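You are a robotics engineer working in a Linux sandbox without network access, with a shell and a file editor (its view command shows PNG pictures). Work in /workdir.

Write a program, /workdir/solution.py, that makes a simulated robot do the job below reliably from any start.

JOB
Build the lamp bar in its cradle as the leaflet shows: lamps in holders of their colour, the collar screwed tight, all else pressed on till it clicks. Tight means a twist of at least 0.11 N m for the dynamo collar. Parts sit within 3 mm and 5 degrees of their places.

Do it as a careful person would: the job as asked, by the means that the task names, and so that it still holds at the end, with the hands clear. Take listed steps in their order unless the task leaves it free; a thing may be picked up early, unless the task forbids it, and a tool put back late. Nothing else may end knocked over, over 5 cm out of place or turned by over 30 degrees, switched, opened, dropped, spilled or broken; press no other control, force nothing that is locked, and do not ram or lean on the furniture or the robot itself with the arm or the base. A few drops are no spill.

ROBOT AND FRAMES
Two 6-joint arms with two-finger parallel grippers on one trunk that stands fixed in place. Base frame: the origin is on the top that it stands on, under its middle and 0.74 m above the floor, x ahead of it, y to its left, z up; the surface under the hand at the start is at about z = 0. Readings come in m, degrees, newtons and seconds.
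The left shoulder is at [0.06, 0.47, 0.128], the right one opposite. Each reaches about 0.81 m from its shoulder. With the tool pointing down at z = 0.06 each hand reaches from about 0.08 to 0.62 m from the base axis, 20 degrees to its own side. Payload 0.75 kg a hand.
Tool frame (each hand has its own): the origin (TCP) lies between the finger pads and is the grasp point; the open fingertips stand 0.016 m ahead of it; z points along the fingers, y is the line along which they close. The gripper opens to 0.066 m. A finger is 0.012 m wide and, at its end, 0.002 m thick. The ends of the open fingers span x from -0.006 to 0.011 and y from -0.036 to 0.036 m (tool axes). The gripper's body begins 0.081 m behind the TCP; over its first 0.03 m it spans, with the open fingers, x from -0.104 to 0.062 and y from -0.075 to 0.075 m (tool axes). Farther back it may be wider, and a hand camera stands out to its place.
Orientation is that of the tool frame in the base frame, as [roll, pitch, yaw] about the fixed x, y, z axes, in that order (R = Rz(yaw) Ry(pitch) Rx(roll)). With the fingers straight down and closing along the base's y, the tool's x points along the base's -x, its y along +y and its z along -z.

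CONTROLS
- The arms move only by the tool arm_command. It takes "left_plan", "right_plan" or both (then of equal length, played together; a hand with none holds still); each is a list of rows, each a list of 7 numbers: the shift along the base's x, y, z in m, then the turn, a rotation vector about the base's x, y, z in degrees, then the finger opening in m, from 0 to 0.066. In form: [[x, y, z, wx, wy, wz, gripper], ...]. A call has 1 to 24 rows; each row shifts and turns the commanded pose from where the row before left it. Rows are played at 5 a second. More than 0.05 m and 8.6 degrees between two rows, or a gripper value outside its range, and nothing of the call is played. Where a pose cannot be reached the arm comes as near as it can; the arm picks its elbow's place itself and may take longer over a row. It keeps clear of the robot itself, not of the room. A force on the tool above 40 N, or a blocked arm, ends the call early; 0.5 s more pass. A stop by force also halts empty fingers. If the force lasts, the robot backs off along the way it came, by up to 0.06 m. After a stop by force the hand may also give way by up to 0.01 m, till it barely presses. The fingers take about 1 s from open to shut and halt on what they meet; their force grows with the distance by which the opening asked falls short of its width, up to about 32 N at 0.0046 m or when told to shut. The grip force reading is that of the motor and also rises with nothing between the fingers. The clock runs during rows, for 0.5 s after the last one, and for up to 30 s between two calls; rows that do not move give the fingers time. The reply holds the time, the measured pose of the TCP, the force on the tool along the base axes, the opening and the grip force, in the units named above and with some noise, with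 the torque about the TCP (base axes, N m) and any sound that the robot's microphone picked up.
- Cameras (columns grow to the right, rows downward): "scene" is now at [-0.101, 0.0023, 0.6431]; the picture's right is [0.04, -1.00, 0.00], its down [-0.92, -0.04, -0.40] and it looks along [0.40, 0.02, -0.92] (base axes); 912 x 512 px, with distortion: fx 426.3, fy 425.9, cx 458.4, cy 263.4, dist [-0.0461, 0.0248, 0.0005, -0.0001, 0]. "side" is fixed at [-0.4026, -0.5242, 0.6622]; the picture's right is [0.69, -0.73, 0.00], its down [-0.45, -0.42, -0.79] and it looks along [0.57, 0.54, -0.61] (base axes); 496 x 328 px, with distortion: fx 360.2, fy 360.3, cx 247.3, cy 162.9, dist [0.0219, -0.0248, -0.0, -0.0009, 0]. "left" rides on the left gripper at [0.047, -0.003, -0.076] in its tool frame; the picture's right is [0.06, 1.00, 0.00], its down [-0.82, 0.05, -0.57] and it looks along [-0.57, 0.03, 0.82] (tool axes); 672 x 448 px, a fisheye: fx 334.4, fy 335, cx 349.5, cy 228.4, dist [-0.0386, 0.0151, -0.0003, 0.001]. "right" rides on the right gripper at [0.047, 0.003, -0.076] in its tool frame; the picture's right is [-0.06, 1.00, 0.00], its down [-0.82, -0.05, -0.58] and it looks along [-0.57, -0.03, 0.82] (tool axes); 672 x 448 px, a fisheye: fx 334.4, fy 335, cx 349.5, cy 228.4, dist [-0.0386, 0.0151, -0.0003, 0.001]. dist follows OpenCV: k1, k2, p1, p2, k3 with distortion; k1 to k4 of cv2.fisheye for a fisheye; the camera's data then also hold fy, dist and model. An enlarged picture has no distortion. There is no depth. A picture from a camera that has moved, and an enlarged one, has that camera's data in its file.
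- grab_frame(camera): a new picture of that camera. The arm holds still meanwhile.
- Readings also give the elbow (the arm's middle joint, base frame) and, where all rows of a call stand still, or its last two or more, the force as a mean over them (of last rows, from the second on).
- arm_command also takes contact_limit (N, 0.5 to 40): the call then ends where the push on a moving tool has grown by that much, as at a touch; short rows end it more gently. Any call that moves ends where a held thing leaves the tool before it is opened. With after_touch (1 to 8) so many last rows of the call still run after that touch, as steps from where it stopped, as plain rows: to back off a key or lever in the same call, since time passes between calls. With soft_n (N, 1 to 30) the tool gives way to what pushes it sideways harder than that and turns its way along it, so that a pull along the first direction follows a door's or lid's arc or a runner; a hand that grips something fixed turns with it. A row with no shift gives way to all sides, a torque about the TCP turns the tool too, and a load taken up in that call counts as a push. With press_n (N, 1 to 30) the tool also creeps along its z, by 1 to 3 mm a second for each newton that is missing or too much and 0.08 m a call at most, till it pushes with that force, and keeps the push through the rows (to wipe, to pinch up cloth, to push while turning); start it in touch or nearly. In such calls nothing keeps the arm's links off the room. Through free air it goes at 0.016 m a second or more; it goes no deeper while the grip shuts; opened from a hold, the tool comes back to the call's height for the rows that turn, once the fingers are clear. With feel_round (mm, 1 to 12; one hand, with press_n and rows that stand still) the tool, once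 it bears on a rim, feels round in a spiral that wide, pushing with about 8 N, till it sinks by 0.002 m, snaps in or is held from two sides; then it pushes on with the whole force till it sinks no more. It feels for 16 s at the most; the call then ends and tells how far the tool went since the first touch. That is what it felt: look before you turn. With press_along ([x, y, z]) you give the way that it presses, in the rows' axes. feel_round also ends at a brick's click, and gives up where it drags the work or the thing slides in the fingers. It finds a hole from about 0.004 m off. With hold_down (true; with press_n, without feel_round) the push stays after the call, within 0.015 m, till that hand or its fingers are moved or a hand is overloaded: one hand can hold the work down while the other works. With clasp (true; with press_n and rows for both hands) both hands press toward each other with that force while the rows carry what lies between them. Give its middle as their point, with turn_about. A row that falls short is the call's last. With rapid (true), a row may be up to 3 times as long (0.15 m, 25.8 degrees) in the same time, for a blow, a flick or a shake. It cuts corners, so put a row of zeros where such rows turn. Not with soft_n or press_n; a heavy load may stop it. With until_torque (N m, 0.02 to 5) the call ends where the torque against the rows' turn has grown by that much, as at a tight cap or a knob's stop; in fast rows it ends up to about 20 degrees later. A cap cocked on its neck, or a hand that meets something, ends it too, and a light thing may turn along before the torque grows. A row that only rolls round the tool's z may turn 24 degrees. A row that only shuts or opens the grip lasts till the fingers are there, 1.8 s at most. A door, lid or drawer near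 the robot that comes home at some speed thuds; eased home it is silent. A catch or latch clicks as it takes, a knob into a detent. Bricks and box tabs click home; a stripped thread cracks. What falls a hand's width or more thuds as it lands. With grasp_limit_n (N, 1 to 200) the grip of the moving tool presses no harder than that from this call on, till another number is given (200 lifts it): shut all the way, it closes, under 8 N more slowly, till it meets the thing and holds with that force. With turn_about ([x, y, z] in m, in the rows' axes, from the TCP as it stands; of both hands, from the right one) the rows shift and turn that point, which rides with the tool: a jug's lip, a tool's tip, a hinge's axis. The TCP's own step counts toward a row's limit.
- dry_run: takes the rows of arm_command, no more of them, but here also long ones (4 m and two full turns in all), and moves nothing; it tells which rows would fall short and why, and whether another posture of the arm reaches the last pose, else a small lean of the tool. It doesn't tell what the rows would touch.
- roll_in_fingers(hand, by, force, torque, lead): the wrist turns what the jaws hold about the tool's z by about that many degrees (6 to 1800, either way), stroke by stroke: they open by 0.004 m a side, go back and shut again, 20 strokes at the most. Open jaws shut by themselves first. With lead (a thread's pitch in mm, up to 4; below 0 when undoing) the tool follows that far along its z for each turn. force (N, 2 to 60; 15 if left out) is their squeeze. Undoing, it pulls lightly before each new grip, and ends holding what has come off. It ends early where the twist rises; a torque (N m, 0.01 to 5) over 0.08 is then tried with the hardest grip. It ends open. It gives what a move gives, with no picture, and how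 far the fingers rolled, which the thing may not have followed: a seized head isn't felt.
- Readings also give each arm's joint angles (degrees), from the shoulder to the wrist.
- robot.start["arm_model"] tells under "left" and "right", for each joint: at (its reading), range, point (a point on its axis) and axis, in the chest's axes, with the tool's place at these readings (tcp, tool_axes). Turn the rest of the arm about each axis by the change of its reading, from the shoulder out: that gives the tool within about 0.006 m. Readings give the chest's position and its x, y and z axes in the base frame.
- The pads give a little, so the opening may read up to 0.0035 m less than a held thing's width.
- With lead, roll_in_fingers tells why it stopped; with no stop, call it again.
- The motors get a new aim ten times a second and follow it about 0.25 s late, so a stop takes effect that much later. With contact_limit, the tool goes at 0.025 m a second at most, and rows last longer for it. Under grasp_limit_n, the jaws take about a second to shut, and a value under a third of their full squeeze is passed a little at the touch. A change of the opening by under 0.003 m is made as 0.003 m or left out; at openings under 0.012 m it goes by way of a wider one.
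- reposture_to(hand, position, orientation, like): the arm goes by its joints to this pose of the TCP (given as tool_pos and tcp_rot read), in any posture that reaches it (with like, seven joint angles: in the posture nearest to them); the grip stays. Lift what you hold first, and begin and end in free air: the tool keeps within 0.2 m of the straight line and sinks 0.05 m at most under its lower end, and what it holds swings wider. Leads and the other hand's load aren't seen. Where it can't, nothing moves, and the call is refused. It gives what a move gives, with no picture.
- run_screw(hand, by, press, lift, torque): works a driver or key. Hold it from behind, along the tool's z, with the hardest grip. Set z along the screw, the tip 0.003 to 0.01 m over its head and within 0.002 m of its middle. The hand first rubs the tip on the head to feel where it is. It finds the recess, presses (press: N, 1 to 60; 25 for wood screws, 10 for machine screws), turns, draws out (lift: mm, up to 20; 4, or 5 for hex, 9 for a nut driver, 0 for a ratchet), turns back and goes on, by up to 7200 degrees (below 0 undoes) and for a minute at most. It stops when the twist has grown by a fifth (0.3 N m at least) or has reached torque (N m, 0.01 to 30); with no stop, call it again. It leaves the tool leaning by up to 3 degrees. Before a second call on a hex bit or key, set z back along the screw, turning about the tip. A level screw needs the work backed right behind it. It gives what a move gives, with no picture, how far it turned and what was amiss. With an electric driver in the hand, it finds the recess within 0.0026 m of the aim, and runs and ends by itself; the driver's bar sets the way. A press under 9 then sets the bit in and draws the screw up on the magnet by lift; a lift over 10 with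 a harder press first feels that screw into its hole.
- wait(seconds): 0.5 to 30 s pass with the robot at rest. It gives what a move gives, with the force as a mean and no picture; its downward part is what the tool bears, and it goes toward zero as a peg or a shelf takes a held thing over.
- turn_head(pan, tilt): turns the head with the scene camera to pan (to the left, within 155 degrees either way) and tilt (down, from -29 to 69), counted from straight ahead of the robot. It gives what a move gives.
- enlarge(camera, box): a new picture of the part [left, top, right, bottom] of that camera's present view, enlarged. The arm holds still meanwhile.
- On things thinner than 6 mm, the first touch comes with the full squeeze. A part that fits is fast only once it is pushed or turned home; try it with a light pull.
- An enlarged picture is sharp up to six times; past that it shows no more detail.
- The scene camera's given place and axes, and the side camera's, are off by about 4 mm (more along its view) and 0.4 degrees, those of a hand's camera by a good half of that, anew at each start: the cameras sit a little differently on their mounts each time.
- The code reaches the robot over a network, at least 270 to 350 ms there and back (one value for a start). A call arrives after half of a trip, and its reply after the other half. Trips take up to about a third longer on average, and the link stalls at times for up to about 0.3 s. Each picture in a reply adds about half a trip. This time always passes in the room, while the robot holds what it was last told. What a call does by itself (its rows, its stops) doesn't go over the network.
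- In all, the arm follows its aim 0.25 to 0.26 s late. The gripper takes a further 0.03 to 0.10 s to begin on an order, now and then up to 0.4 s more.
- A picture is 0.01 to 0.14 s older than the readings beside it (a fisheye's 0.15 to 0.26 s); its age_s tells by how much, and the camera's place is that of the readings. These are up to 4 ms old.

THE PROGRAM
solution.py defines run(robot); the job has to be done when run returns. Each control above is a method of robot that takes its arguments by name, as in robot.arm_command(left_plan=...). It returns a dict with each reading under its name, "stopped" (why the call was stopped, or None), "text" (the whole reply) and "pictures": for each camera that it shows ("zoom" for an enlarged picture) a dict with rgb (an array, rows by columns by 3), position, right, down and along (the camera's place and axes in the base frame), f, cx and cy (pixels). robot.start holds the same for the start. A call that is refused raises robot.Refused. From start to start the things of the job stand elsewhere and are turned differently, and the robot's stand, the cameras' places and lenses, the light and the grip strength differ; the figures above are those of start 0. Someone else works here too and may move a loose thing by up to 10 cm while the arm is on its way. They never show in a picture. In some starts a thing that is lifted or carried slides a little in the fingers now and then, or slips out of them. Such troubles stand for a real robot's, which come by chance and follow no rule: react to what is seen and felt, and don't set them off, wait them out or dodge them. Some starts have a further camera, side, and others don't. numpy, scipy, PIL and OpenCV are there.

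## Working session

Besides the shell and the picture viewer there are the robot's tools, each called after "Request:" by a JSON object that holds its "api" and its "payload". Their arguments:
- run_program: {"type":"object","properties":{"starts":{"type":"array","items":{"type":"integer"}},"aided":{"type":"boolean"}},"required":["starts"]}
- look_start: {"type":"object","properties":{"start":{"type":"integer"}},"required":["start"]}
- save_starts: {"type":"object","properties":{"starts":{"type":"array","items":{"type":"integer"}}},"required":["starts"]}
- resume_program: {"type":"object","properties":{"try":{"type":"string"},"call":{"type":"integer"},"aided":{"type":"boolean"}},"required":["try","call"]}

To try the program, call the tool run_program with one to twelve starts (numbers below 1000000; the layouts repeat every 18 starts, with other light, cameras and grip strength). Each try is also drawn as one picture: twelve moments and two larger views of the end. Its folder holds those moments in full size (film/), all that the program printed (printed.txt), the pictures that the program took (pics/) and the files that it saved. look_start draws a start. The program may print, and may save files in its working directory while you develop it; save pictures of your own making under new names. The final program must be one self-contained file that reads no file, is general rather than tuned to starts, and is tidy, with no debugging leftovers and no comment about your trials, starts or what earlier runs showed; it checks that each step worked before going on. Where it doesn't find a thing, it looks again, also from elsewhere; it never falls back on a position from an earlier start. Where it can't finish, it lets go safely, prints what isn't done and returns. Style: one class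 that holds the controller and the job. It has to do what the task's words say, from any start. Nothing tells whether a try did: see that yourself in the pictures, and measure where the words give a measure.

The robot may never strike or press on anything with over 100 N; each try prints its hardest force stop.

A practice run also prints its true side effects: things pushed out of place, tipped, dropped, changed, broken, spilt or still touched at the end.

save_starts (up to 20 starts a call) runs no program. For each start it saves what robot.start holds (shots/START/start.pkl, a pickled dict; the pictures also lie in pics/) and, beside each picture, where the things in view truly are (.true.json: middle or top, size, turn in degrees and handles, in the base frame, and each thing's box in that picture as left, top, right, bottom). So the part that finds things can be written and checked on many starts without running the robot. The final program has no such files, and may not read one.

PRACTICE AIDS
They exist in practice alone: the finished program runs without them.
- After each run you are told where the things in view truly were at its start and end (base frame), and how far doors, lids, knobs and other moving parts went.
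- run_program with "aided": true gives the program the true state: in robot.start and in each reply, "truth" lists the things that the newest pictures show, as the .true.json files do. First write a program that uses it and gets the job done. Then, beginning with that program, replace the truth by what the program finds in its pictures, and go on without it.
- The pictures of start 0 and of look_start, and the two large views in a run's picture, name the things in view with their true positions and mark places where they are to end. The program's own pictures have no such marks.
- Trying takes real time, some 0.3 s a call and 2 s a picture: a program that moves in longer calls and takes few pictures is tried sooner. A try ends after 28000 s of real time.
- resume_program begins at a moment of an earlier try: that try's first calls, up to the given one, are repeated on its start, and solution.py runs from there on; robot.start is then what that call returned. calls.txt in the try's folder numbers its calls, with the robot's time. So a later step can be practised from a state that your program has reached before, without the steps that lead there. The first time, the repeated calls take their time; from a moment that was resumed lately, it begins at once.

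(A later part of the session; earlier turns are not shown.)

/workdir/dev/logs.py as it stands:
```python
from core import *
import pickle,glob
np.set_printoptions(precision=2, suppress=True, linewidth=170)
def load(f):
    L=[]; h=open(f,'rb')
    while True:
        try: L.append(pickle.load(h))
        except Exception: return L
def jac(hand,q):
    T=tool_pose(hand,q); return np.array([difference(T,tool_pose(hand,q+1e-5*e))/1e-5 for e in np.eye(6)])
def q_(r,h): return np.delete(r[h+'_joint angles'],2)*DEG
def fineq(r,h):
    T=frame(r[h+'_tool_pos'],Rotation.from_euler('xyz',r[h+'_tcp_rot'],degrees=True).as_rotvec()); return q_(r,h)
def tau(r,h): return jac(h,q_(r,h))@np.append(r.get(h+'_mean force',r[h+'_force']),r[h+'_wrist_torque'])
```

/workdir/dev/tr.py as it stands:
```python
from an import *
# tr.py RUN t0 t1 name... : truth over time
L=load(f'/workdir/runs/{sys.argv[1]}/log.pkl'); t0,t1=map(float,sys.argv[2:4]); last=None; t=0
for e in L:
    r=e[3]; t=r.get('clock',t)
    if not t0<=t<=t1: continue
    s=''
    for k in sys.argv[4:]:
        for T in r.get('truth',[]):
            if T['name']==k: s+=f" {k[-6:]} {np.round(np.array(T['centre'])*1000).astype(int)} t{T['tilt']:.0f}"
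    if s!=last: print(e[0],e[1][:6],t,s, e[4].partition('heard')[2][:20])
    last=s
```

```bash
cd /workdir/runs; awk '/CHECKPOINT s08/,/CHECKPOINT s09/' 039_start8/trace.txt | cut -c1-150 | head -90
```

```text
CHECKPOINT s08 434
  cpu 193
  999 == red lamp [ -17.3 -171.2    7. ] right 1.565 lean 60 cam side 16  False
  #88 sight right red lamp [-1.5  0.3 -0.1  0.  -0.   1.1] 1.71
  1010 lower 12.0 [-0.  -0.1  1.4] [ 1.1 -0.6  1.2]
  1012 down [ 0.4 -0.5 -0.4] [-0.1  0.5  1.4]
  1014 shut 12.8 [-0.6 -0.1 -0.3]
  1016 bring 0.343 [ 46.1  -2.5 162.  -69.9 -51.9  25.3]
  #89 seat [ 1.89 -0.25 -0.39  0.01  0.07 -0.2 ] 0.16
  #90 seat [ 0.81  0.1   0.   -0.   -0.    0.31] 0.42
  #91 hold right red lamp [-0.2 -2.1 -7.   0.6  0.5  0. ] [-0.13 -0.03 -0.  ]
  1024 bring 0.354 [ 47.2  -5.4 161.3 -71.9 -49.7  29.5]
  #93 seat [ 1.88 -0.76 -0.04 -0.18  0.23 -0.25] 0.19
  #94 seat [ 0.64  0.16 -0.02  0.   -0.    0.17] 0.44
  #95 hold right red lamp [ 0.7 -0.8 -1.7  0.8  0.3  0. ] [0.18 0.05 0.  ]
  1029 try 0 0 [-0.2  1.  -0. ]
  1034 lower 14.0 [1.  1.3 0.3] [ 0.9 -0.3  2.3]
  1035 lower 14.0 [ 0.6  0.5 -0.4] [ 1.  -0.9  1.9]
  1036 bear 1 39.433 [-0.  -0.4 -0.8 -0.1  0.1  0.1] [-3.2 -0.7  1.1] 12.8 
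  1038 bear 1 34.691 [ 0.7 -1.2 -0.7 -0.1 -0.4 -0.1] [ 0.8 -0.3  2.7] 12.8 
  1039 bear 1 31.738 [-0.3 -0.2  1.   0.1  0.  -0. ] [-1.8 -2.4  5.8] 12.8 
  1040 bear 1 31.469 [ 0.2  1.9  3.7  0.9 -0.2  0.1] [ 0.3 -2.6  9.7] 12.8 
  1041 bear 7 31.382 [ 0.2  2.1  3.6  1.  -0.2 -0. ] [-1.9 -2.1 18. ] 12.8 
  1042 bear 12 31.36 [ 0.1  2.1  3.6  0.9 -0.2  0.3] [-2.3 -1.7 19.4] 12.8 
  1044 bear 17 31.083 [ 0.1  2.   3.3  0.9 -0.1  0. ] [ 0.8  0.9 21.1] 12.8 
  1049 ease 12.8 5.054
  1050 bear 7 34.416 [-0.1  0.3  3.6  0.9 -0.1 -0.1] [-1.1 -2.7 16.8] 12.8 
  1051 bear 12 34.063 [-0.4  0.9  3.6  0.7 -0.1  0.4] [-4.1 -7.1 19.8] 12.8 
  1052 bear 17 33.902 [-0.6  1.2  3.8  0.9 -0.2  0.5] [-0.2 -2.8 24.1] 12.8 
  1054 bear 23 30.955 [-0.1  0.1  1.1  0.3 -0.2  0.1] [ 0.2 -1.2 27.9] 12.8 
  1055 bear 23 30.469 [-0.3  0.3  2.7  0.3 -0.2  0.2] [-0.2 -3.2 31.2] 12.8 
  1056 bear 29 29.021 [-0.3  0.2  1.2  0.3 -0.6  0.4] [-3.2  2.4 33.1] 12.8 
  1057 bear 32 26.671 [ 0.4 -1.3 -1.1 -0.2 -0.4  0.2] [-4.2 -0.1 31.9] 12.8 
  1058 bear 32 26.25 [ 0.3 -1.4 -1.5 -0.4 -0.2  0.2] [-3.1 -6.  31. ] 12.8 
  1060 bear 31 24.161 [ 0.5 -2.5 -3.6 -0.9 -0.6  0.1] [-0.8  3.6 16.7] 12.8 
  1065 ease 0.0 3.629
red lamp: the red lamp slipped out of the fingers
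  1076 board [32.   7.6 11.  12.9 17.5]
  #97 inseat scene red lamp [-0.9 -0.5 -3.6 -2.2 -0.2  0. ] 1.03
  #98 found scene red lamp [0. 0. 0. 0. 0. 0.] 1.74 [ 116.24 -298.73    7.  ]
  #99 found scene lens [0. 0. 0. 0. 0. 0.] 0.75 [ 109.72 -117.33   42.04]
  #100 found scene lens [0. 0. 0. 0. 0. 0.] 1.01 [123.31  38.05  33.42]
  #101 found scene lens [0. 0. 0. 0. 0. 0.] 0.96 [109.43  31.71  32.61]
  #102 found scene lens [0. 0. 0. 0. 0. 0.] 1.02 [106.9   35.13  43.05]
  #103 found scene lens [0. 0. 0. 0. 0. 0.] 0.7 [ 108.95 -105.24   32.71]
  #104 found scene lens [0. 0. 0. 0. 0. 0.] 0.8 [127.33  90.83  33.1 ]
  1076 == red lamp [ 116.2 -298.7    7. ] right 3.09 lean 60 cam side 16  [ -58.4 -112.     7. ]
  #105 sight right red lamp [ 1.1  1.  -0.  -0.   0.   0. ] 1.84
  1102 lower 12.0 [ 0.6  0.2 -0.6] [-0.4  0.4  1.4]
  1103 down [-0.6 -0.5  0.4] [0.5 0.5 1.9]
  1105 shut 12.8 [-0.6 -0.6  0.6]
  1116 lower 6.0 [ 1.3 -0.7 -1.6] [-1.   0.9  2.4]
  1117 bear 1 12.125 [ 1.   0.5 -0.   0.4 -0.1 -0.2] [-0.5  0.3  3.1] 12.8 
  1118 bear 1 8.096 [ 0.7  0.7 -0.   0.5 -0.   0. ] [-0.5  1.3  2.2] 12.8 
  1119 bear 1 6.143 [ 0.9  1.   1.1  0.3 -0.2 -0.2] [ 1.5 -3.3  2.2] 12.8 
  1123 == red lamp [ -57.5 -111.     7. ] right 1.717 lean 52 cam side 16  False
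  #106 sight right red lamp [ 0.9  1.3 -0.   0.  -0.  -0.6] 1.61
  1128 lower 12.0 [0.4 1.4 1.3] [-0.8 -0.3  2.1]
  1130 down [ 2.2 -0.4  0.1] [ 0.  -0.4 -1.9]
  1133 shut 12.8 [ 2.7 -0.8 -0.9]
  1135 bring 0.336 [ 98.9 -11.9 162.7  67.2 -34.1 -32.3]
  #107 seat [ 0.31  0.81 -0.06  0.18 -0.41  0.34] 0.45
  #108 seat [ 0.82  0.31  0.03 -0.   -0.    0.26] 0.42
  #109 hold right red lamp [ 0.4  0.4 -0.2 -0.1  0.4 -0. ] [ 0.3  -0.17 -0.  ]
  1144 try 0 0 [ 0.5  0.9 -0. ]
  1149 lower 14.0 [ 0.5 -0.5 -0.8] [1.1 1.5 2.7]
  1150 bear 1 41.49 [ 0.3 -0.7 -0.5  0.  -0.  -0.1] [0.4 0.8 3.2] 12.8 
  1152 bear 1 39.06 [ 0.2  0.7  1.6  0.6 -0.4  0.1] [-2.6 -3.4  6.2] 12.8 
  1153 bear 1 36.932 [ 0.1  0.9  1.9  0.6 -0.1 -0.2] [-0.6 -3.9  8.6] 12.8 
  1154 bear 1 34.277 [ 0.3  0.6  1.3  0.7  0.  -0.1] [-1.6 -2.6  9.2] 12.8 
  1155 bear 1 33.663 [ 1.1  1.5  3.4  0.7 -0.5 -0.1] [-1.9 -7.1 10.4] 12.8 
  1157 bear 7 33.12 [ 1.4  2.2  3.5  1.4 -0.4 -0.3] [-1.4 -4.  18.3] 12.8 
  1158 bear 12 32.996 [ 1.5  2.3  3.9  1.4 -0.2 -0.4] [-0.6 -9.6 18.8] 12.8 
  1159 bear 17 32.266 [ 1.8  2.6  3.3  1.2  0.  -0.5] [-0.8 -7.9 21.2] 12.8 
  1163 ease 12.8 3.251
  1165 bear 7 28.266 [-0.1  0.2 -0.7  0.4 -0.3  0.2] [-1.8 -1.  11.3] 12.8  snap
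  1165 seated [ 2.   3.2 -1.5  2.4 -0.3 -0.6]  snap
CHECKPOINT s09 544
```

```bash
cd /workdir/dev; export OMP_NUM_THREADS=1; python an.py hold 039_start8 039_start9 039_start10 039_start11 | cut -c1-170; python tr.py 039_start8 1010 1070 'red lamp' | cut -c1-120 | head -40
```

```text
039_start8 bar [ 2.03 -0.94  0.    0.    0.    0.51]
029_hold r dynamo      err(sight,y,x) [ 0.3  0.7 -1.3] prior [-0.8  0.4 -0.9] tilt 4 3 view 93 [-0.09  0.03  0.  ]
034_hold r collar      err(sight,y,x) [-0.4 -0.3 -0.6] prior [-0.3 -0.1  0.5] tilt 1 1 view 24 [0. 0. 0.]
039_hold r blinker     err(sight,y,x) [-2.   0.9 -1.6] prior [ 0.1  0.7 -1.8] tilt 1 1 view 84 [-0.01  0.5   0.01]
044_hold l yellow lamp err(sight,y,x) [-0.8 -0.5  0.2] prior [-0.7 -0.5 -0.1] tilt 1 1 view 83 [-0.1  -0.03 -0.  ]
049_hold l green lamp  err(sight,y,x) [ 0.3 -0.4  0.6] prior [ 0.1 -0.9  0.1] tilt 1 1 view 83 [-0.09 -0.03 -0.  ]
066_hold l red lamp    err(sight,y,x) [-0.1 -0.5 -0. ] prior [-1.  -0.6  0.8] tilt 1 0 view 83 [-0.38 -0.    0.  ]
080_hold r yellow lamp err(sight,y,x) [-0.1  0.5 -0.1] prior [0.7 0.8 1.2] tilt 0 0 view 81 [ 0.39 -0.1   0.  ]
086_hold r green lamp  err(sight,y,x) [ 0.1  0.6 -0.4] prior [ 0.7  1.  -0.7] tilt 1 0 view 82 [ 0.2  -0.05 -0.  ]
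091_hold r red lamp    err(sight,y,x) [-1.2 -1.6 -7.4] prior [-0.2 -2.4 -0.2] tilt 0 0 view 81 [-0.13 -0.03 -0.  ]
095_hold r red lamp    err(sight,y,x) [-1.6 -1.2 -9.2] prior [-1.  -0.8 -7.4] tilt 1 1 view 80 [0.18 0.05 0.  ]
109_hold r red lamp    err(sight,y,x) [0.3 1.8 0.6] prior [-0.2  1.9  0.7] tilt 1 1 view 75 [ 0.3  -0.17 -0.  ]
114_hold l lens        err(sight,y,x) [-0.1 -0.6  0. ] prior [-3.3 -0.5 -0.7] tilt 0 0 view 79 [-0.07 -0.02 -0.  ]
119_hold l lens        err(sight,y,x) [-1.1 -0.1 -0.3] prior [-1.4 -0.4 -0.5] tilt 1 0 view 86 [-0.23 -0.   -0.  ]
138_hold l lens        err(sight,y,x) [-1.9 -0.4 -0.1] prior [-0.9 -0.8 -0.9] tilt 1 0 view 85 [-0.24 -0.   -0.  ]
158_hold r lens        err(sight,y,x) [-0.3 -1.4  0.9] prior [ 0.9 -1.   0.7] tilt 0 0 view 70 [0.31 0.09 0.  ]
164_hold r lens        err(sight,y,x) [-1.9 -1.2 -0.2] prior [-0.7 -1.1 -0.1] tilt 1 0 view 86 [-0.09 -0.    0.  ]
169_hold r lens        err(sight,y,x) [0.  0.4 2. ] prior [-2.1  0.6  1. ] tilt 1 1 view 25 [ 0.   -0.34  0.  ]
039_start9 bar [-0.31  0.14  0.    0.    0.    0.29]
021_hold l dynamo      err(sight,y,x) [0.8 0.1 0.2] prior [1.6 0.6 0.9] tilt 0 0 view 18 [-0.02  0.02 -0.  ]
026_hold r collar      err(sight,y,x) [-2.7  0.9 -1.9] prior [-3.6  0.7 -0.4] tilt 3 3 view 28 [-0.19  0.11 -0.  ]
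031_hold r blinker     err(sight,y,x) [-0.7  2.7 -1. ] prior [ 1.9  2.6 -1.3] tilt 2 1 view 82 [0. 0. 0.]
037_hold l yellow lamp err(sight,y,x) [0.5 0.3 0.8] prior [-0.2  0.6  0.7] tilt 1 1 view 82 [-0.17 -0.05  0.  ]
043_hold l green lamp  err(sight,y,x) [0.9 1.2 1.3] prior [0.3 1.2 0.7] tilt 0 0 view 81 [-0.44 -0.12 -0.  ]
048_hold l red lamp    err(sight,y,x) [0.5 0.8 0.7] prior [0.6 0.4 1. ] tilt 1 1 view 80 [-0.36 -0.1   0.  ]
054_hold r yellow lamp err(sight,y,x) [-0.4  0.8 -0.6] prior [1.  0.7 0.8] tilt 1 1 view 84 [-0.25  0.14 -0.  ]
060_hold r green lamp  err(sight,y,x) [-0.4 -1.8  0. ] prior [ 1.2 -2.5 -0.2] tilt 1 1 view 84 [0.57 0.   0.  ]
064_hold r green lamp  err(sight,y,x) [-0.8 -1.7 -1.8] prior [-1.7 -1.4 -2.3] tilt 0 1 view 85 [-1.28 -0.35  0.01]
070_hold r red lamp    err(sight,y,x) [-1.2 -2.1 -0.8] prior [ 0.2 -2.2 -0.2] tilt 1 1 view 84 [0.02 0.   0.  ]
075_hold l lens        err(sight,y,x) [-0.7  1.2 -0.1] prior [-1.1  0.8  0.2] tilt 1 0 view 76 [-0.22 -0.06  0.  ]
080_hold l lens        err(sight,y,x) [0.1 0.9 0.2] prior [-0.8  0.8 -2.3] tilt 8 8 view 78 [-0.39 -0.    0.  ]
084_hold l lens        err(sight,y,x) [0.3 1.2 0.5] prior [0.7 1.5 0.2] tilt 2 0 view 77 [-0.24 -0.07  0.  ]
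089_hold l lens        err(sight,y,x) [0.1 0.7 0.4] prior [1.  1.  0.4] tilt 1 0 view 83 [-0.13 -0.08  0.  ]
095_hold r lens        err(sight,y,x) [ 0.1  0.1 -0.1] prior [1.1 0.1 1.7] tilt 1 0 view 71 [0.15 0.   0.  ]
101_hold r lens        err(sight,y,x) [ 0.1 -1.3 -0.5] prior [-0.2 -1.6  0.8] tilt 0 0 view 79 [-0.18  0.05 -0.  ]
107_hold r lens        err(sight,y,x) [-1.2  0.4 -0.7] prior [0.2 0.3 0.1] tilt 0 1 view 85 [ 0.01 -0.   -0.  ]
039_start10 bar [ 2.75 -0.09  0.    0.    0.    0.18]
023_hold r dynamo      err(sight,y,x) [-0.   1.4 -1. ] prior [-0.1  0.2 -0.1] tilt 1 1 view 93 [-0.2   0.11  0.  ]
028_hold r collar      err(sight,y,x) [-1.5  1.2 -0.7] prior [-0.   0.1 -0.2] tilt 0 0 view 24 [-0.3   0.08  0.  ]
033_hold r blinker     err(sight,y,x) [-0.6  1.7 -0.4] prior [0.2 0.4 0.1] tilt 1 0 view 84 [-0.    0.21 -0.  ]
040_hold l yellow lamp err(sight,y,x) [ 0.4 -1.1  0.8] prior [ 0.2 -0.2  0.8] tilt 0 0 view 83 [-0.3  -0.08 -0.  ]
045_hold l green lamp  err(sight,y,x) [ 0.5 -1.2  0.6] prior [ 0.6 -0.1 -0.5] tilt 1 0 view 83 [-0.22 -0.06 -0.  ]
050_hold l red lamp    err(sight,y,x) [ 0.2 -0.1  0.4] prior [1.1 0.7 0.4] tilt 0 1 view 84 [-0.05 -0.03 -0.  ]
056_hold r yellow lamp err(sight,y,x) [-0.7  1.2  0.5] prior [0.4 0.9 0.9] tilt 1 0 view 80 [-0.03  0.02 -0.  ]
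062_hold r green lamp  err(sight,y,x) [-0.7  1.3  0.3] prior [ 1. -0.  1.] tilt 1 1 view 80 [-0.01  0.01  0.  ]
068_hold r red lamp    err(sight,y,x) [ 0.1 -0.3 -0.1] prior [ 1.5 -1.1  1. ] tilt 0 0 view 80 [-0.29  0.08 -0.  ]
073_hold l lens        err(sight,y,x) [-1.2 -0.8  0.8] prior [-0.4 -0.   1.1] tilt 1 2 view 78 [-0.18 -0.05 -0.  ]
078_hold l lens        err(sight,y,x) [-0.4 -0.3 -0.2] prior [-1.   0.2  0.7] tilt 2 1 view 69 [-0.19 -0.   -0.  ]
085_hold l lens        err(sight,y,x) [-0.5 -0.3  0.8] prior [-0.2  0.4  0.2] tilt 1 1 view 77 [-0.27 -0.16 -0.  ]
090_hold r lens        err(sight,y,x) [-1.5 -0.2  0.7] prior [-0.2 -0.9  2.4] tilt 3 2 view 71 [ 0.24 -0.06 -0.  ]
096_hold r lens        err(sight,y,x) [ 0.2 -0.5  0.9] prior [-0.1 -1.1  1.8] tilt 2 1 view 74 [-0.32  0.08  0.  ]
102_hold r lens        err(sight,y,x) [-0.5  0.4  1. ] prior [-2.1  0.5  0.1] tilt 1 1 view 24 [-0.04 -0.14  0.  ]
039_start11 bar [-0.66  4.19  0.    0.    0.    0.48]
021_hold l dynamo      err(sight,y,x) [ 0.4 -0.2 -0.4] prior [ 0.7 -0.4  0.6] tilt 1 1 view 22 [-0.13 -0.    0.  ]
026_hold r collar      err(sight,y,x) [-2.7  0.5 -0.9] prior [ 0.3  0.  -2. ] tilt 1 0 view 26 [-0.25  0.14 -0.  ]
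031_hold r blinker     err(sight,y,x) [ 1.6  2.  -0.8] prior [-0.6  1.4 -0.2] tilt 1 0 view 83 [0. 0. 0.]
035_hold r blinker     err(sight,y,x) [ 1.4  2.6 -1.3] prior [ 1.4  2.2 -1.5] tilt 0 2 view 83 [0. 0. 0.]
039_hold r blinker     err(sight,y,x) [ 1.8  2.2 -1.3] prior [ 1.7  2.8 -1.1] tilt 0 2 view 83 [0. 0. 0.]
046_hold l yellow lamp err(sight,y,x) [0.1 0.3 0.4] prior [ 0.1  0.  -0.1] tilt 0 0 view 83 [-0.15 -0.04  0.  ]
051_hold l green lamp  err(sight,y,x) [-0.1  0.   0.3] prior [ 0.1  0.  -0.4] tilt 0 0 view 83 [-0.04 -0.   -0.  ]
056_hold l red lamp    err(sight,y,x) [-0.5 -0.3  0.5] prior [-0.2 -0.4  0.4] tilt 1 1 view 84 [-0.01 -0.   -0.  ]
062_hold r yellow lamp err(sight,y,x) [-0.9  0.4 -0.8] prior [ 0.4 -0.1 -0.5] tilt 1 2 view 83 [-0.13  0.08 -0.  ]
068_hold r green lamp  err(sight,y,x) [-0.6  1.2  0.1] prior [0.6 0.5 0. ] tilt 1 1 view 84 [ 0.09 -0.05 -0.  ]
073_hold r red lamp    err(sight,y,x) [ 0.5  0.7 -0.4] prior [ 1.4 -0.2  0. ] tilt 1 0 view 84 [ 0.06 -0.03 -0.  ]
078_hold l lens        err(sight,y,x) [-0.1  0.1  0.2] prior [ 1.2 -0.1 -1.1] tilt 3 3 view 82 [-0.23 -0.06 -0.  ]
083_hold l lens        err(sight,y,x) [-0.4  0.2  0.4] prior [-0.9 -0.1 -1.3] tilt 1 0 view 79 [-0.24 -0.07 -0.  ]
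088_hold l lens        err(sight,y,x) [-1.2  1.1  0.8] prior [-0.4  0.8  0.2] tilt 2 0 view 88 [0.14 0.14 0.  ]
092_hold l lens        err(sight,y,x) [-1.3  0.6 -0.4] prior [-1.   0.4 -0.3] tilt 3 4 view 92 [0.02 0.02 0.  ]
098_hold r lens        err(sight,y,x) [-1.2 -0.7  0.1] prior [ 0.1 -0.7  0.2] tilt 1 0 view 76 [ 0.13  0.   -0.  ]
104_hold r lens        err(sight,y,x) [-0.1 -1.2 -0. ] prior [-0.  -1.4  1.2] tilt 1 1 view 84 [-0.13 -0.    0.  ]
110_hold r lens        err(sight,y,x) [-0.8  0.5 -0.7] prior [ 0.7  0.4 -0. ] tilt 1 0 view 86 [-0.06  0.03 -0.  ]
114_hold r lens        err(sight,y,x) [-1.6 -0.1 -0.6] prior [-1.4 -0.2 -0.6] tilt 1 1 view 86 [ 0.31 -0.18 -0.  ]
439 arm_co 1010.2  d lamp [119 151  34] t1 d lamp [ -24 -173    7] t90 
442 arm_co 1014.2  d lamp [119 151  34] t1 d lamp [ -22 -173    7] t90 
443 arm_co 1015.8  d lamp [119 151  34] t1 d lamp [ -22 -173   43] t90 
444 arm_co 1019.2  d lamp [119 151  34] t1 d lamp [  68 -112  105] t85 
445 repost 1020.6  d lamp [119 151  34] t1 d lamp [  98 -114  107] t69 
446 arm_co 1024.3  d lamp [119 151  34] t1 d lamp [ 119 -179   59] t0 
448 enlarg 1024.3  d lamp [119 151  34] t1 d lamp [ 118 -179   59] t0 
450 arm_co 1029.1  d lamp [119 151  34] t1 d lamp [ 119 -176   66] t1 
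454 arm_co 1033.8  d lamp [119 151  34] t1 d lamp [ 116 -177   58] t2 
455 arm_co 1034.9  d lamp [119 151  34] t1 d lamp [ 117 -176   57] t2 
456 arm_co 1036.2  d lamp [119 151  34] t1 d lamp [ 118 -176   52] t2 
457 arm_co 1037.5  d lamp [119 151  34] t1 d lamp [ 118 -177   48] t2 
458 arm_co 1038.9  d lamp [119 151  34] t1 d lamp [ 118 -176   45] t2 
459 arm_co 1039.9  d lamp [119 151  34] t1 d lamp [ 118 -174   45] t1 
463 arm_co 1044.8  d lamp [119 151  34] t1 d lamp [ 118 -174   45] t0 
464 arm_co 1046.0  d lamp [119 151  34] t1 d lamp [ 119 -174   45] t0 
466 arm_co 1048.6  d lamp [119 151  34] t1 d lamp [ 121 -173   45] t1 
467 arm_co 1050.0  d lamp [119 151  34] t1 d lamp [ 121 -173   45] t0 
468 arm_co 1051.2  d lamp [119 151  34] t1 d lamp [ 120 -173   45] t3 
469 arm_co 1052.4  d lamp [119 151  34] t1 d lamp [ 120 -172   45] t4 
470 arm_co 1053.7  d lamp [119 151  34] t1 d lamp [ 120 -173   45] t1 
472 arm_co 1055.9  d lamp [119 151  34] t1 d lamp [ 120 -173   45] t2 
473 arm_co 1057.1  d lamp [119 151  34] t1 d lamp [ 121 -174   45] t4 
474 arm_co 1058.2  d lamp [119 151  34] t1 d lamp [ 121 -174   45] t5 
475 arm_co 1060.0  d lamp [119 151  34] t1 d lamp [ 121 -174   45] t4 
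476 arm_co 1061.2  d lamp [119 151  34] t1 d lamp [ 121 -174   45] t5 
477 arm_co 1062.5  d lamp [119 151  34] t1 d lamp [ 112 -289   11] t94 
478 arm_co 1063.8  d lamp [119 151  34] t1 d lamp [ 113 -294    7] t90 
```

```bash
cd /workdir/dev; cat p3_vision.py
```

```text
# ---------------------------------------------------------------- pictures

# Hues as (log red/green, log blue/green), counted from the hue of the table top.
HUES = {"table": [(0, 0), (0.02, -0.15)], "wood": [(0.12, 0.07), (0.25, 0.03)], "grey": [(-0.14, 0.24)],
        "red": [(0.35, 0.24), (0.6, 0.15), (0.95, 0.1)], "green": [(-0.43, -0.03), (-0.8, -0.3)],
        "yellow": [(-0.1, -0.35), (0.03, -0.5), (0.06, -0.95)], "blue": [(-0.4, 0.66)],
        "orange": [(0.22, -0.2), (0.42, -0.35), (0.52, -0.7)]}
KINDS_BY_COLOUR = {"red": ["red lamp", "cap"], "green": ["green lamp"], "yellow": ["yellow lamp"],
                   "orange": ["collar"], "blue": ["blinker"], "grey": ["lens", "dynamo", "propeller"]}


def project(view, local):
    """Pixels of points that are given in the camera's own frame."""
    flat = local[..., :2] / np.maximum(local[..., 2:], 1e-3)
    if view.model == "fisheye":
        off = norm(local[..., :2])[..., None] + 1e-12
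        angle = np.arctan2(off, local[..., 2:])
        flat = local[..., :2] / off * angle * np.polyval([*view.dist[::-1], 1], angle ** 2)
    elif view.model == "radial":
        k1, k2, p1, p2, k3 = view.dist
        square, x, y = np.minimum(dot(flat, flat), 4)[..., None], flat[..., :1], flat[..., 1:]
        skew = np.concatenate([2 * p1 * x * y + p2 * (square + 2 * x * x),
                               2 * p2 * x * y + p1 * (square + 2 * y * y)], -1)
        flat = flat * np.polyval([k3, k2, k1, 1], square) + skew
    return flat * view.focal + view.centre


def pixels(view, points):
    return project(view, (points - view.pose[:3, 3]) @ view.pose[:3, :3])


def lookup(image, spots):
    """The image's values at pixels (... x 2), zero outside of it."""
    flat = np.asarray(spots, np.float32).reshape(-1, 2)
    rows = np.resize(flat, (len(flat) // 1000 + 1, 1000, 2))
    values = cv2.remap(image, rows, None, cv2.INTER_LINEAR)
    return values.reshape(-1, *image.shape[2:])[:len(flat)].reshape(spots.shape[:-1] + image.shape[2:])


def log_colours(rgb):
    """Hue (two numbers) and brightness of each pixel."""
    red, green, blue = np.moveaxis(np.log(rgb + np.float32(10)), -1, 0)
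    return np.stack([red - green, blue - green, (red + green + blue) / 3], -1)


def colour_maps(view, table_hue, grain):
    """For each colour of the shapes, how well each pixel matches it; grain is the pixels to a millimetre."""
    tone = log_colours(cv2.GaussianBlur(view.rgb.astype(np.float32), (0, 0), max(0.5, 0.15 * grain)))
    first, second = tone[..., 0] - np.float32(table_hue[0]), tone[..., 1] - np.float32(table_hue[1])
    gaps = {name: np.min([np.hypot(first - a, second - b) for a, b in hues], 0) for name, hues in HUES.items()}
    nearest = np.min(list(gaps.values()), 0)
    maps = {name: np.exp((nearest - gap) * 25) for name, gap in gaps.items()}
    total = sum(maps.values())
    maps = {name: share / total for name, share in maps.items()}
    table = (maps["table"] > 0.7) & (view.free > 0)
    light = tone[..., 2] - (np.median(tone[..., 2][table]) if table.mean() > 0.05 else 4.75)
    maps["dark"] = (1 - ramp(light, -0.7, -0.4)) * (1 - maps["wood"])
    maps["brass"] = maps["yellow"] + maps["orange"]
    maps["board"] = maps["grey"] * (1 - ramp(light, 0, 0.2))
    maps["metal"] = maps["grey"] * ramp(light, -0.75, -0.5)
    maps["pale"] = maps["grey"] * ramp(light, -0.3, -0.1)
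    window = (2 * int(14 * grain) + 1,) * 2
    around = cv2.blur(maps["pale"] * light, window) / (cv2.blur(maps["pale"], window) + 1e-4)
    brighter = ramp(light - around, -0.02, 0.12)
    maps["white"] = maps["pale"] * (0.4 + 0.6 * brighter)
    maps["glass"] = maps["grey"] * ramp(light, -0.55, -0.35) * (1 - 0.5 * brighter)
    return {name: share.astype(np.float32) for name, share in maps.items()}


def cover(mask, view, points, margin=0, value=0):
    """Paints over the convex outline of points."""
    local = (points - view.pose[:3, 3]) @ view.pose[:3, :3]
    local = local[local[:, 2] > 0.02]
    if len(local) > 2:
        hull = cv2.convexHull(np.int32(np.clip(project(view, local), -9999, 9999).round()))
        cv2.fillConvexPoly(mask, hull, value)
        if margin >= 1:
            cv2.polylines(mask, [hull], True, value, 2 * int(margin))


def hide(mask, view, thing, pose, margin=0, within=np.inf):
    """Paints over a thing, or over as much of it as is within a distance from the camera."""
    for solid in thing.solids:
        points = carry(pose, np.vstack([solid.skin[::3, :3], solid.rims[:, :3]]))
        cover(mask, view, points[norm(points - view.pose[:3, 3]) < within], margin)


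def likeness(view, thing, poses, halo=1.5 * MM):
    """For each pose, how well the thing's colours show inside its outline and not around it (up to 1)."""
    local = inverse(view.pose) @ poses
    total = weights = 0
    for solid, spots in zip(thing.solids, thing.spots):
        points = carry(local, spots[:, :3])
        normals = spots[:, 3:] @ np.swapaxes(local[..., :3, :3], -1, -2)
        facing = -dot(normals, unit(points))
        inner, outer = project(view, points), project(view, points + halo * normals)
        front = np.maximum(facing, 0)
        inside = front * lookup(view.free, inner)
        beside = (abs(facing) < 0.3) * lookup(view.free, outer)
        colour = view.maps[solid.colour]
        match = dot(inside, lookup(colour, inner)) / (inside.sum(-1) + 0.1 * front.sum(-1) + 1e-6) * 1.1
        spill = dot(beside, lookup(colour, outer)) / (beside.sum(-1) + 1)
        total, weights = total + solid.weight * (match - 0.6 * spill), weights + solid.weight
    return total / weights


def best_guess(merit, spread, first=600, rounds=5):
    """The steps, drawn within about the spread of zero, for which the merit is highest."""
    chance, spread = np.random.default_rng(1), np.asarray(spread, float)
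    steps = chance.normal(size=(first, len(spread))) * spread
    steps[0] = 0
    for round_ in range(rounds + 1):
        merits = merit(steps) - 0.004 * dot(steps / (spread + 1e-9), steps / (spread + 1e-9))
        order = np.argsort(-merits)[:8]
        if round_ == rounds:
            return steps[order[0]], merits[order[0]]
        jitter = chance.normal(size=(112, len(spread))) * spread * 0.4 * 0.65 ** round_
        steps = np.vstack([steps[order], np.repeat(steps[order], 14, 0) + jitter])


def drawn_outline(view, local, thing):
    """The outline's points, their pixels, the directions across it there and how sure each is to show."""
    points, tangents, trust = outline(thing, inverse(local)[:3, 3])
    spots = project(view, carry(local, points))
    along = project(view, carry(local, points + 0.1 * MM * tangents)) - spots
    return points, spots, unit(along[:, ::-1] * [1, -1]), trust * (carry(local, points)[:, 2] > 0.02)


def edge_merit(view, thing, pose):
    """A function that tells, for poses near the given one, how much of the outline lies on edges (up to 1)."""
    points, _, across, trust = drawn_outline(view, inverse(view.pose) @ pose, thing)
    points, across, trust = (values[::len(points) // 150 + 1] for values in (points, across, trust))
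    step = across * max(0.45 * view.grain, 1)

    def merit(poses):
        spots = pixels(view, carry(poses, points))
        ahead, behind = lookup(view.soft, spots + step), lookup(view.soft, spots - step)
        edge, seen = norm(ahead - behind) / (norm(ahead + behind) / 2 + 60), lookup(view.free, spots) * trust
        return dot(seen, 1 - np.exp(-edge / 0.09)) / (seen.sum(-1) + 0.1 * trust.sum() + 1e-6) * 1.1

    return merit


def find_edges(view, local, thing, reach):
    """Pairs the thing's outline with the strongest edges within reach (pixels) across it."""
    points, spots, across, trust = drawn_outline(view, local, thing)
    offsets = np.linspace(-reach, reach, int(4 * reach) + 5)
    line = spots[:, None] + across[:, None] * offsets[:, None]
    seen = lookup(view.free, line).min(1) > 0.99
    gap = across[:, None] * view.blur
    edge = norm(lookup(view.smooth, line + gap) - lookup(view.smooth, line - gap))
    peak = np.argmax((edge * np.exp(-0.5 * (offsets / reach) ** 2))[:, 1:-1], 1) + 1
    before, top, after = (edge[np.arange(len(peak)), peak + k] for k in (-1, 0, 1))
    found = seen & (top >= before) & (top >= after) & (top > 6)
    offset = offsets[peak] + (offsets[1] - offsets[0]) * (before - after) / np.minimum(
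        2 * (before - 2 * top + after), -1e-6)
    weight = trust * np.minimum(top / 25, 1)
    return SimpleNamespace(points=points[found], spots=(spots + across * offset[:, None])[found],
                           across=across[found], weight=weight[found], seen=trust[seen].sum())


def fit_edges(sightings, spread, reaches, start=None):
    """Adjusts numbers, each expected within its spread of zero, till outlines lie on the pictures' edges.

    sightings(numbers) lists (view, the thing's pose in the camera's frame, thing); reaches are in
    units of each view's blur. Gives the numbers, their information matrix and the share of the
    outlines that found an edge.
    """
    spread = np.asarray(spread, float)
    numbers = np.zeros(len(spread)) if start is None else start
    for reach in reaches:
        pairs = [find_edges(view, local, thing, reach * view.blur) for view, local, thing in sightings(numbers)]

        def misses(values):
            return np.concatenate([dot(project(view, carry(local, pair.points)) - pair.spots, pair.across) / view.blur
                                   for (view, local, _), pair in zip(sightings(values), pairs)])

        miss, trust = misses(numbers), np.concatenate([pair.weight for pair in pairs])
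        slopes = np.stack([(misses(numbers + step) - miss) / 0.01 for step in np.diag(spread) * 0.01], -1)
        for scale in (0.5, 0.3, 0.2):
            weight = trust / (1 + (miss / (scale * reach)) ** 2) / max(0.6, 0.25 * reach) ** 2
            information = slopes.T @ (slopes * weight[:, None]) + np.eye(len(spread))
            step = -np.linalg.solve(information, slopes.T @ (miss * weight) + numbers / spread)
            numbers, miss = numbers + step * spread, miss + slopes @ step
    share = trust[abs(miss) < 0.8].sum() / (sum(pair.seen for pair in pairs) + 5)
    return numbers, information / np.outer(spread, spread), share


def make_view(picture):
    """A picture with its camera, as read; free marks the pixels that nothing known hides."""
    axes = Rotation.from_matrix(np.column_stack([picture["right"], picture["down"], picture["along"]]))
    view = SimpleNamespace(
        rgb=picture["rgb"], model=picture.get("model"), dist=picture.get("dist"),
        focal=np.array([picture["f"], picture.get("fy", picture["f"])]),
        centre=np.array([picture["cx"], picture["cy"]]), read=frame(picture["position"], axes.as_rotvec()),
        free=np.ones(picture["rgb"].shape[:2], np.float32), blur=1.0)
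    view.pose = view.read
    view.smooth = cv2.GaussianBlur(view.rgb.astype(np.float32), (0, 0), 0.8)
    return view


def floor_grid(spacing):
    """Points (rows x columns x 3) on the table's plane, all over the robot's surroundings."""
    x, y = np.meshgrid(np.arange(-0.12, 0.72, spacing), np.arange(-0.6, 0.6, spacing), indexing="ij")
    return np.stack([x, y, 0 * x], -1)


def flat_steps(steps):
    """Poses from three numbers each: a shift along x and y and a turn about z."""
    return frame(steps * [1, 1, 0], steps * [0, 0, 1])


def on_level(view, pixel, height):
    """The point at a height that shows at a pixel."""
    def point(place):
        return np.append(place, height)

    ahead = view.pose[:3, 3] + view.pose[:3, 2] * (height - view.pose[2, 3]) / min(view.pose[2, 2], -0.3)
    return point(least_squares(lambda place: pixels(view, point(place)) - pixel, ahead[:2], x_scale=0.01).x)


def doubts(shifts=(), turns=()):
    return np.array([[*shift, 0, 0, 0] for shift in shifts] + [[0, 0, 0, *turn] for turn in turns])


def varied(thing, pose, ways):
    """A function that gives poses from multiples of doubts: shifts and turns about the thing's middle."""
    middle = pose @ frame(thing.middle)
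    return lambda steps: moved(middle, steps @ ways) @ frame(-thing.middle)


def lay_on_edges(views, thing, pose, ways, reaches, start=None):
    """The pose, within the doubts, at which a thing's outline lies on edges; and the share of it that does.

    Each view may show the thing displaced by about its slack.
    """
    def sightings(steps):
        return [(view, inverse(view.pose) @ shifted(posed(steps[:len(ways)]), step * view.slack), thing)
                for view, step in zip(views, steps[len(ways):])]

    posed = varied(thing, pose, ways)
    start = np.append(np.zeros(len(ways)) if start is None else start, np.zeros(len(views)))
    steps, _, share = fit_edges(sightings, np.ones(len(start)), reaches, start)
    return posed(steps[:len(ways)]), share - 0.004 * steps @ steps


def merit_in(views, thing, pose):
    """A function that tells, for poses near the given one, how well colours and edges fit (up to 2 a view)."""
    on_edges = [edge_merit(view, thing, pose) for view in views]
    return lambda poses: sum(likeness(view, thing, poses) + merit(poses) for view, merit in zip(views, on_edges))


def locate(views, thing, pose, ways, tries=600):
    """A thing's pose within the doubts, and its merit."""
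    posed, merit = varied(thing, pose, ways), merit_in(views, thing, pose)
    steps = best_guess(lambda steps: merit(posed(steps)), np.ones(len(ways)), tries)[0]
    pose = lay_on_edges(views, thing, pose, ways, (4, 3, 2), steps)[0]
    return pose, merit_in(views, thing, pose)(pose) - 0.004 * steps @ steps


def locate_held(views, kind, pose, tool):
    """The pose of a part that is pinched about where it was, or else has slid or swung between the fingers."""
    thing, (x, y, z) = PARTS[kind], tool[:3, :3].T
    twist = (4 if kind == "propeller" else 0.7) * DEG

    def play(slide, swing):
        return doubts([slide * x, 0.5 * MM * y, slide * z], [swing * y, twist * x, twist * z])

    options = []
    for slide, swing, spread in [(2, 0, 1.5)] + [(4, swing, 5) for swing in (0, -12, 12, -26, 26)]:
        found = varied(thing, pose, doubts(turns=[y]))(np.array([swing * DEG]))
        found = locate(views, thing, found, play(slide * MM, spread * DEG))[0]
        found, share = lay_on_edges(views, thing, found, play(1.5 * MM, spread * DEG), (5, 4, 3, 2, 2))
        change = difference(pose @ frame(thing.middle), found @ frame(thing.middle))
        unlikely = 0.008 * norm(change[:3]) / MM + 0.005 * norm(change[3:]) / DEG + 0.06 * bool(options)
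        options.append((share + 0.3 * merit_in(views, thing, found)(found) - unlikely, found))
    return max(options, key=lambda option: option[0])[1]


def followed(before, after, points, step):
    """What share of a step some points have made between two views."""
    shares, first = np.linspace(0, 1, 11), pixels(before, points)
    spots = pixels(after, points + np.outer(shares, step)[:, None])
    seen = lookup(before.free, first) * lookup(after.free, spots).min(0)
    return shares[np.argmin(norm(lookup(after.smooth, spots) - lookup(before.smooth, first)) @ seen)]


def pin_roll(view, pose):
    """The dynamo's turn about its axis, from the step between its two pins, and how well they repeat."""
    near = np.zeros_like(view.free)
    cover(near, view, carry(pose, np.vstack([0.012 * circle(12) + z * EZ for z in (0, -0.01)])), value=1)
    brass = cv2.GaussianBlur(view.maps["brass"] * near, (0, 0), 0.3 * view.grain)
    spots, rolls = np.argwhere(brass > 0.05)[:, ::-1], np.arange(-90, 90, 0.25) * DEG
    pins = pixels(view, carry(pose @ turned(EZ, rolls), np.array([[0, 6, -4], [0, -6, -4]]) * MM))
    shown = lookup(brass, spots)
    repeats = lookup(brass, spots + (pins[:, 0] - pins[:, 1])[:, None]) @ shown / (shown @ shown / 2 + 1)
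    return rolls[repeats.argmax()], repeats.max()
```

```bash
cd /workdir/dev; cat t26.py; python t26.py 039_start8/v/091 2>&1 | tail -20
```

```text
from an import *
import core
d,k=sys.argv[1],int(sys.argv[2]); R=Run(d)
b,close,a=unstash(f'{R.d}/v/{k:03d}_hold.pkl'); _,far,a2=unstash(f'{R.d}/v/{k+1:03d}_hold2.pkl')
kind,found,pose=a[:3]; tool=R.tool(b.n,close.camera); thing=PARTS[kind]; x,y,z=tool[:3,:3].T; views=[close,far]
def play(slide,swing): return doubts([slide*x,0.5*MM*y,slide*z],[swing*y,0.7*DEG*x,0.7*DEG*z])
for slide,swing,spread in [(2,0,1.5)]+[(4,s,5) for s in (0,-12,12,-26,26)]:
    f=varied(thing,pose,doubts(turns=[y]))(np.array([swing*DEG])); f=locate(views,thing,f,play(slide*MM,spread*DEG))[0]
    f,share=lay_on_edges(views,thing,f,play(1.5*MM,spread*DEG),(5,4,3,2,2))
    print(six(pose@frame(thing.middle),f@frame(thing.middle)),'share %.2f merit %.2f'%(share,merit_in(views,thing,f)(f)))
ims=[draw(v,thing,found,draw(v,thing,pose,col=(0,255,0),r=14),r=14) for v in views]
cv2.imwrite('/tmp/a.png',np.hstack([cv2.resize(i,(700,466)) for i in ims])[...,::-1])
Traceback (most recent call last):
  File "/workdir/dev/t26.py", line 3, in <module>
    d,k=sys.argv[1],int(sys.argv[2]); R=Run(d)
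                        ~~~~~~~~^^^
IndexError: list index out of range
```

```bash
cd /workdir/dev; export OMP_NUM_THREADS=1; python t26.py 039_start8 91
```

```text
[ 0.18  0.51  0.02 -0.66  0.33 -0.01] share 0.24 merit 2.22
[-0.19 -2.14 -6.99  0.65  0.53  0.  ] share 0.35 merit 2.51
[-0.18 -2.1  -6.94  1.32  0.84  0.01] share 0.29 merit 2.51
[ 0.63 -1.94 -0.04 -5.88 -2.16  0.02] share 0.25 merit 2.31
[-0.28 -1.66 -8.19 14.46  4.41  0.07] share 0.23 merit 2.31
[  0.13   0.44   0.35 -30.04  -8.14  -0.1 ] share 0.36 merit 2.17
```

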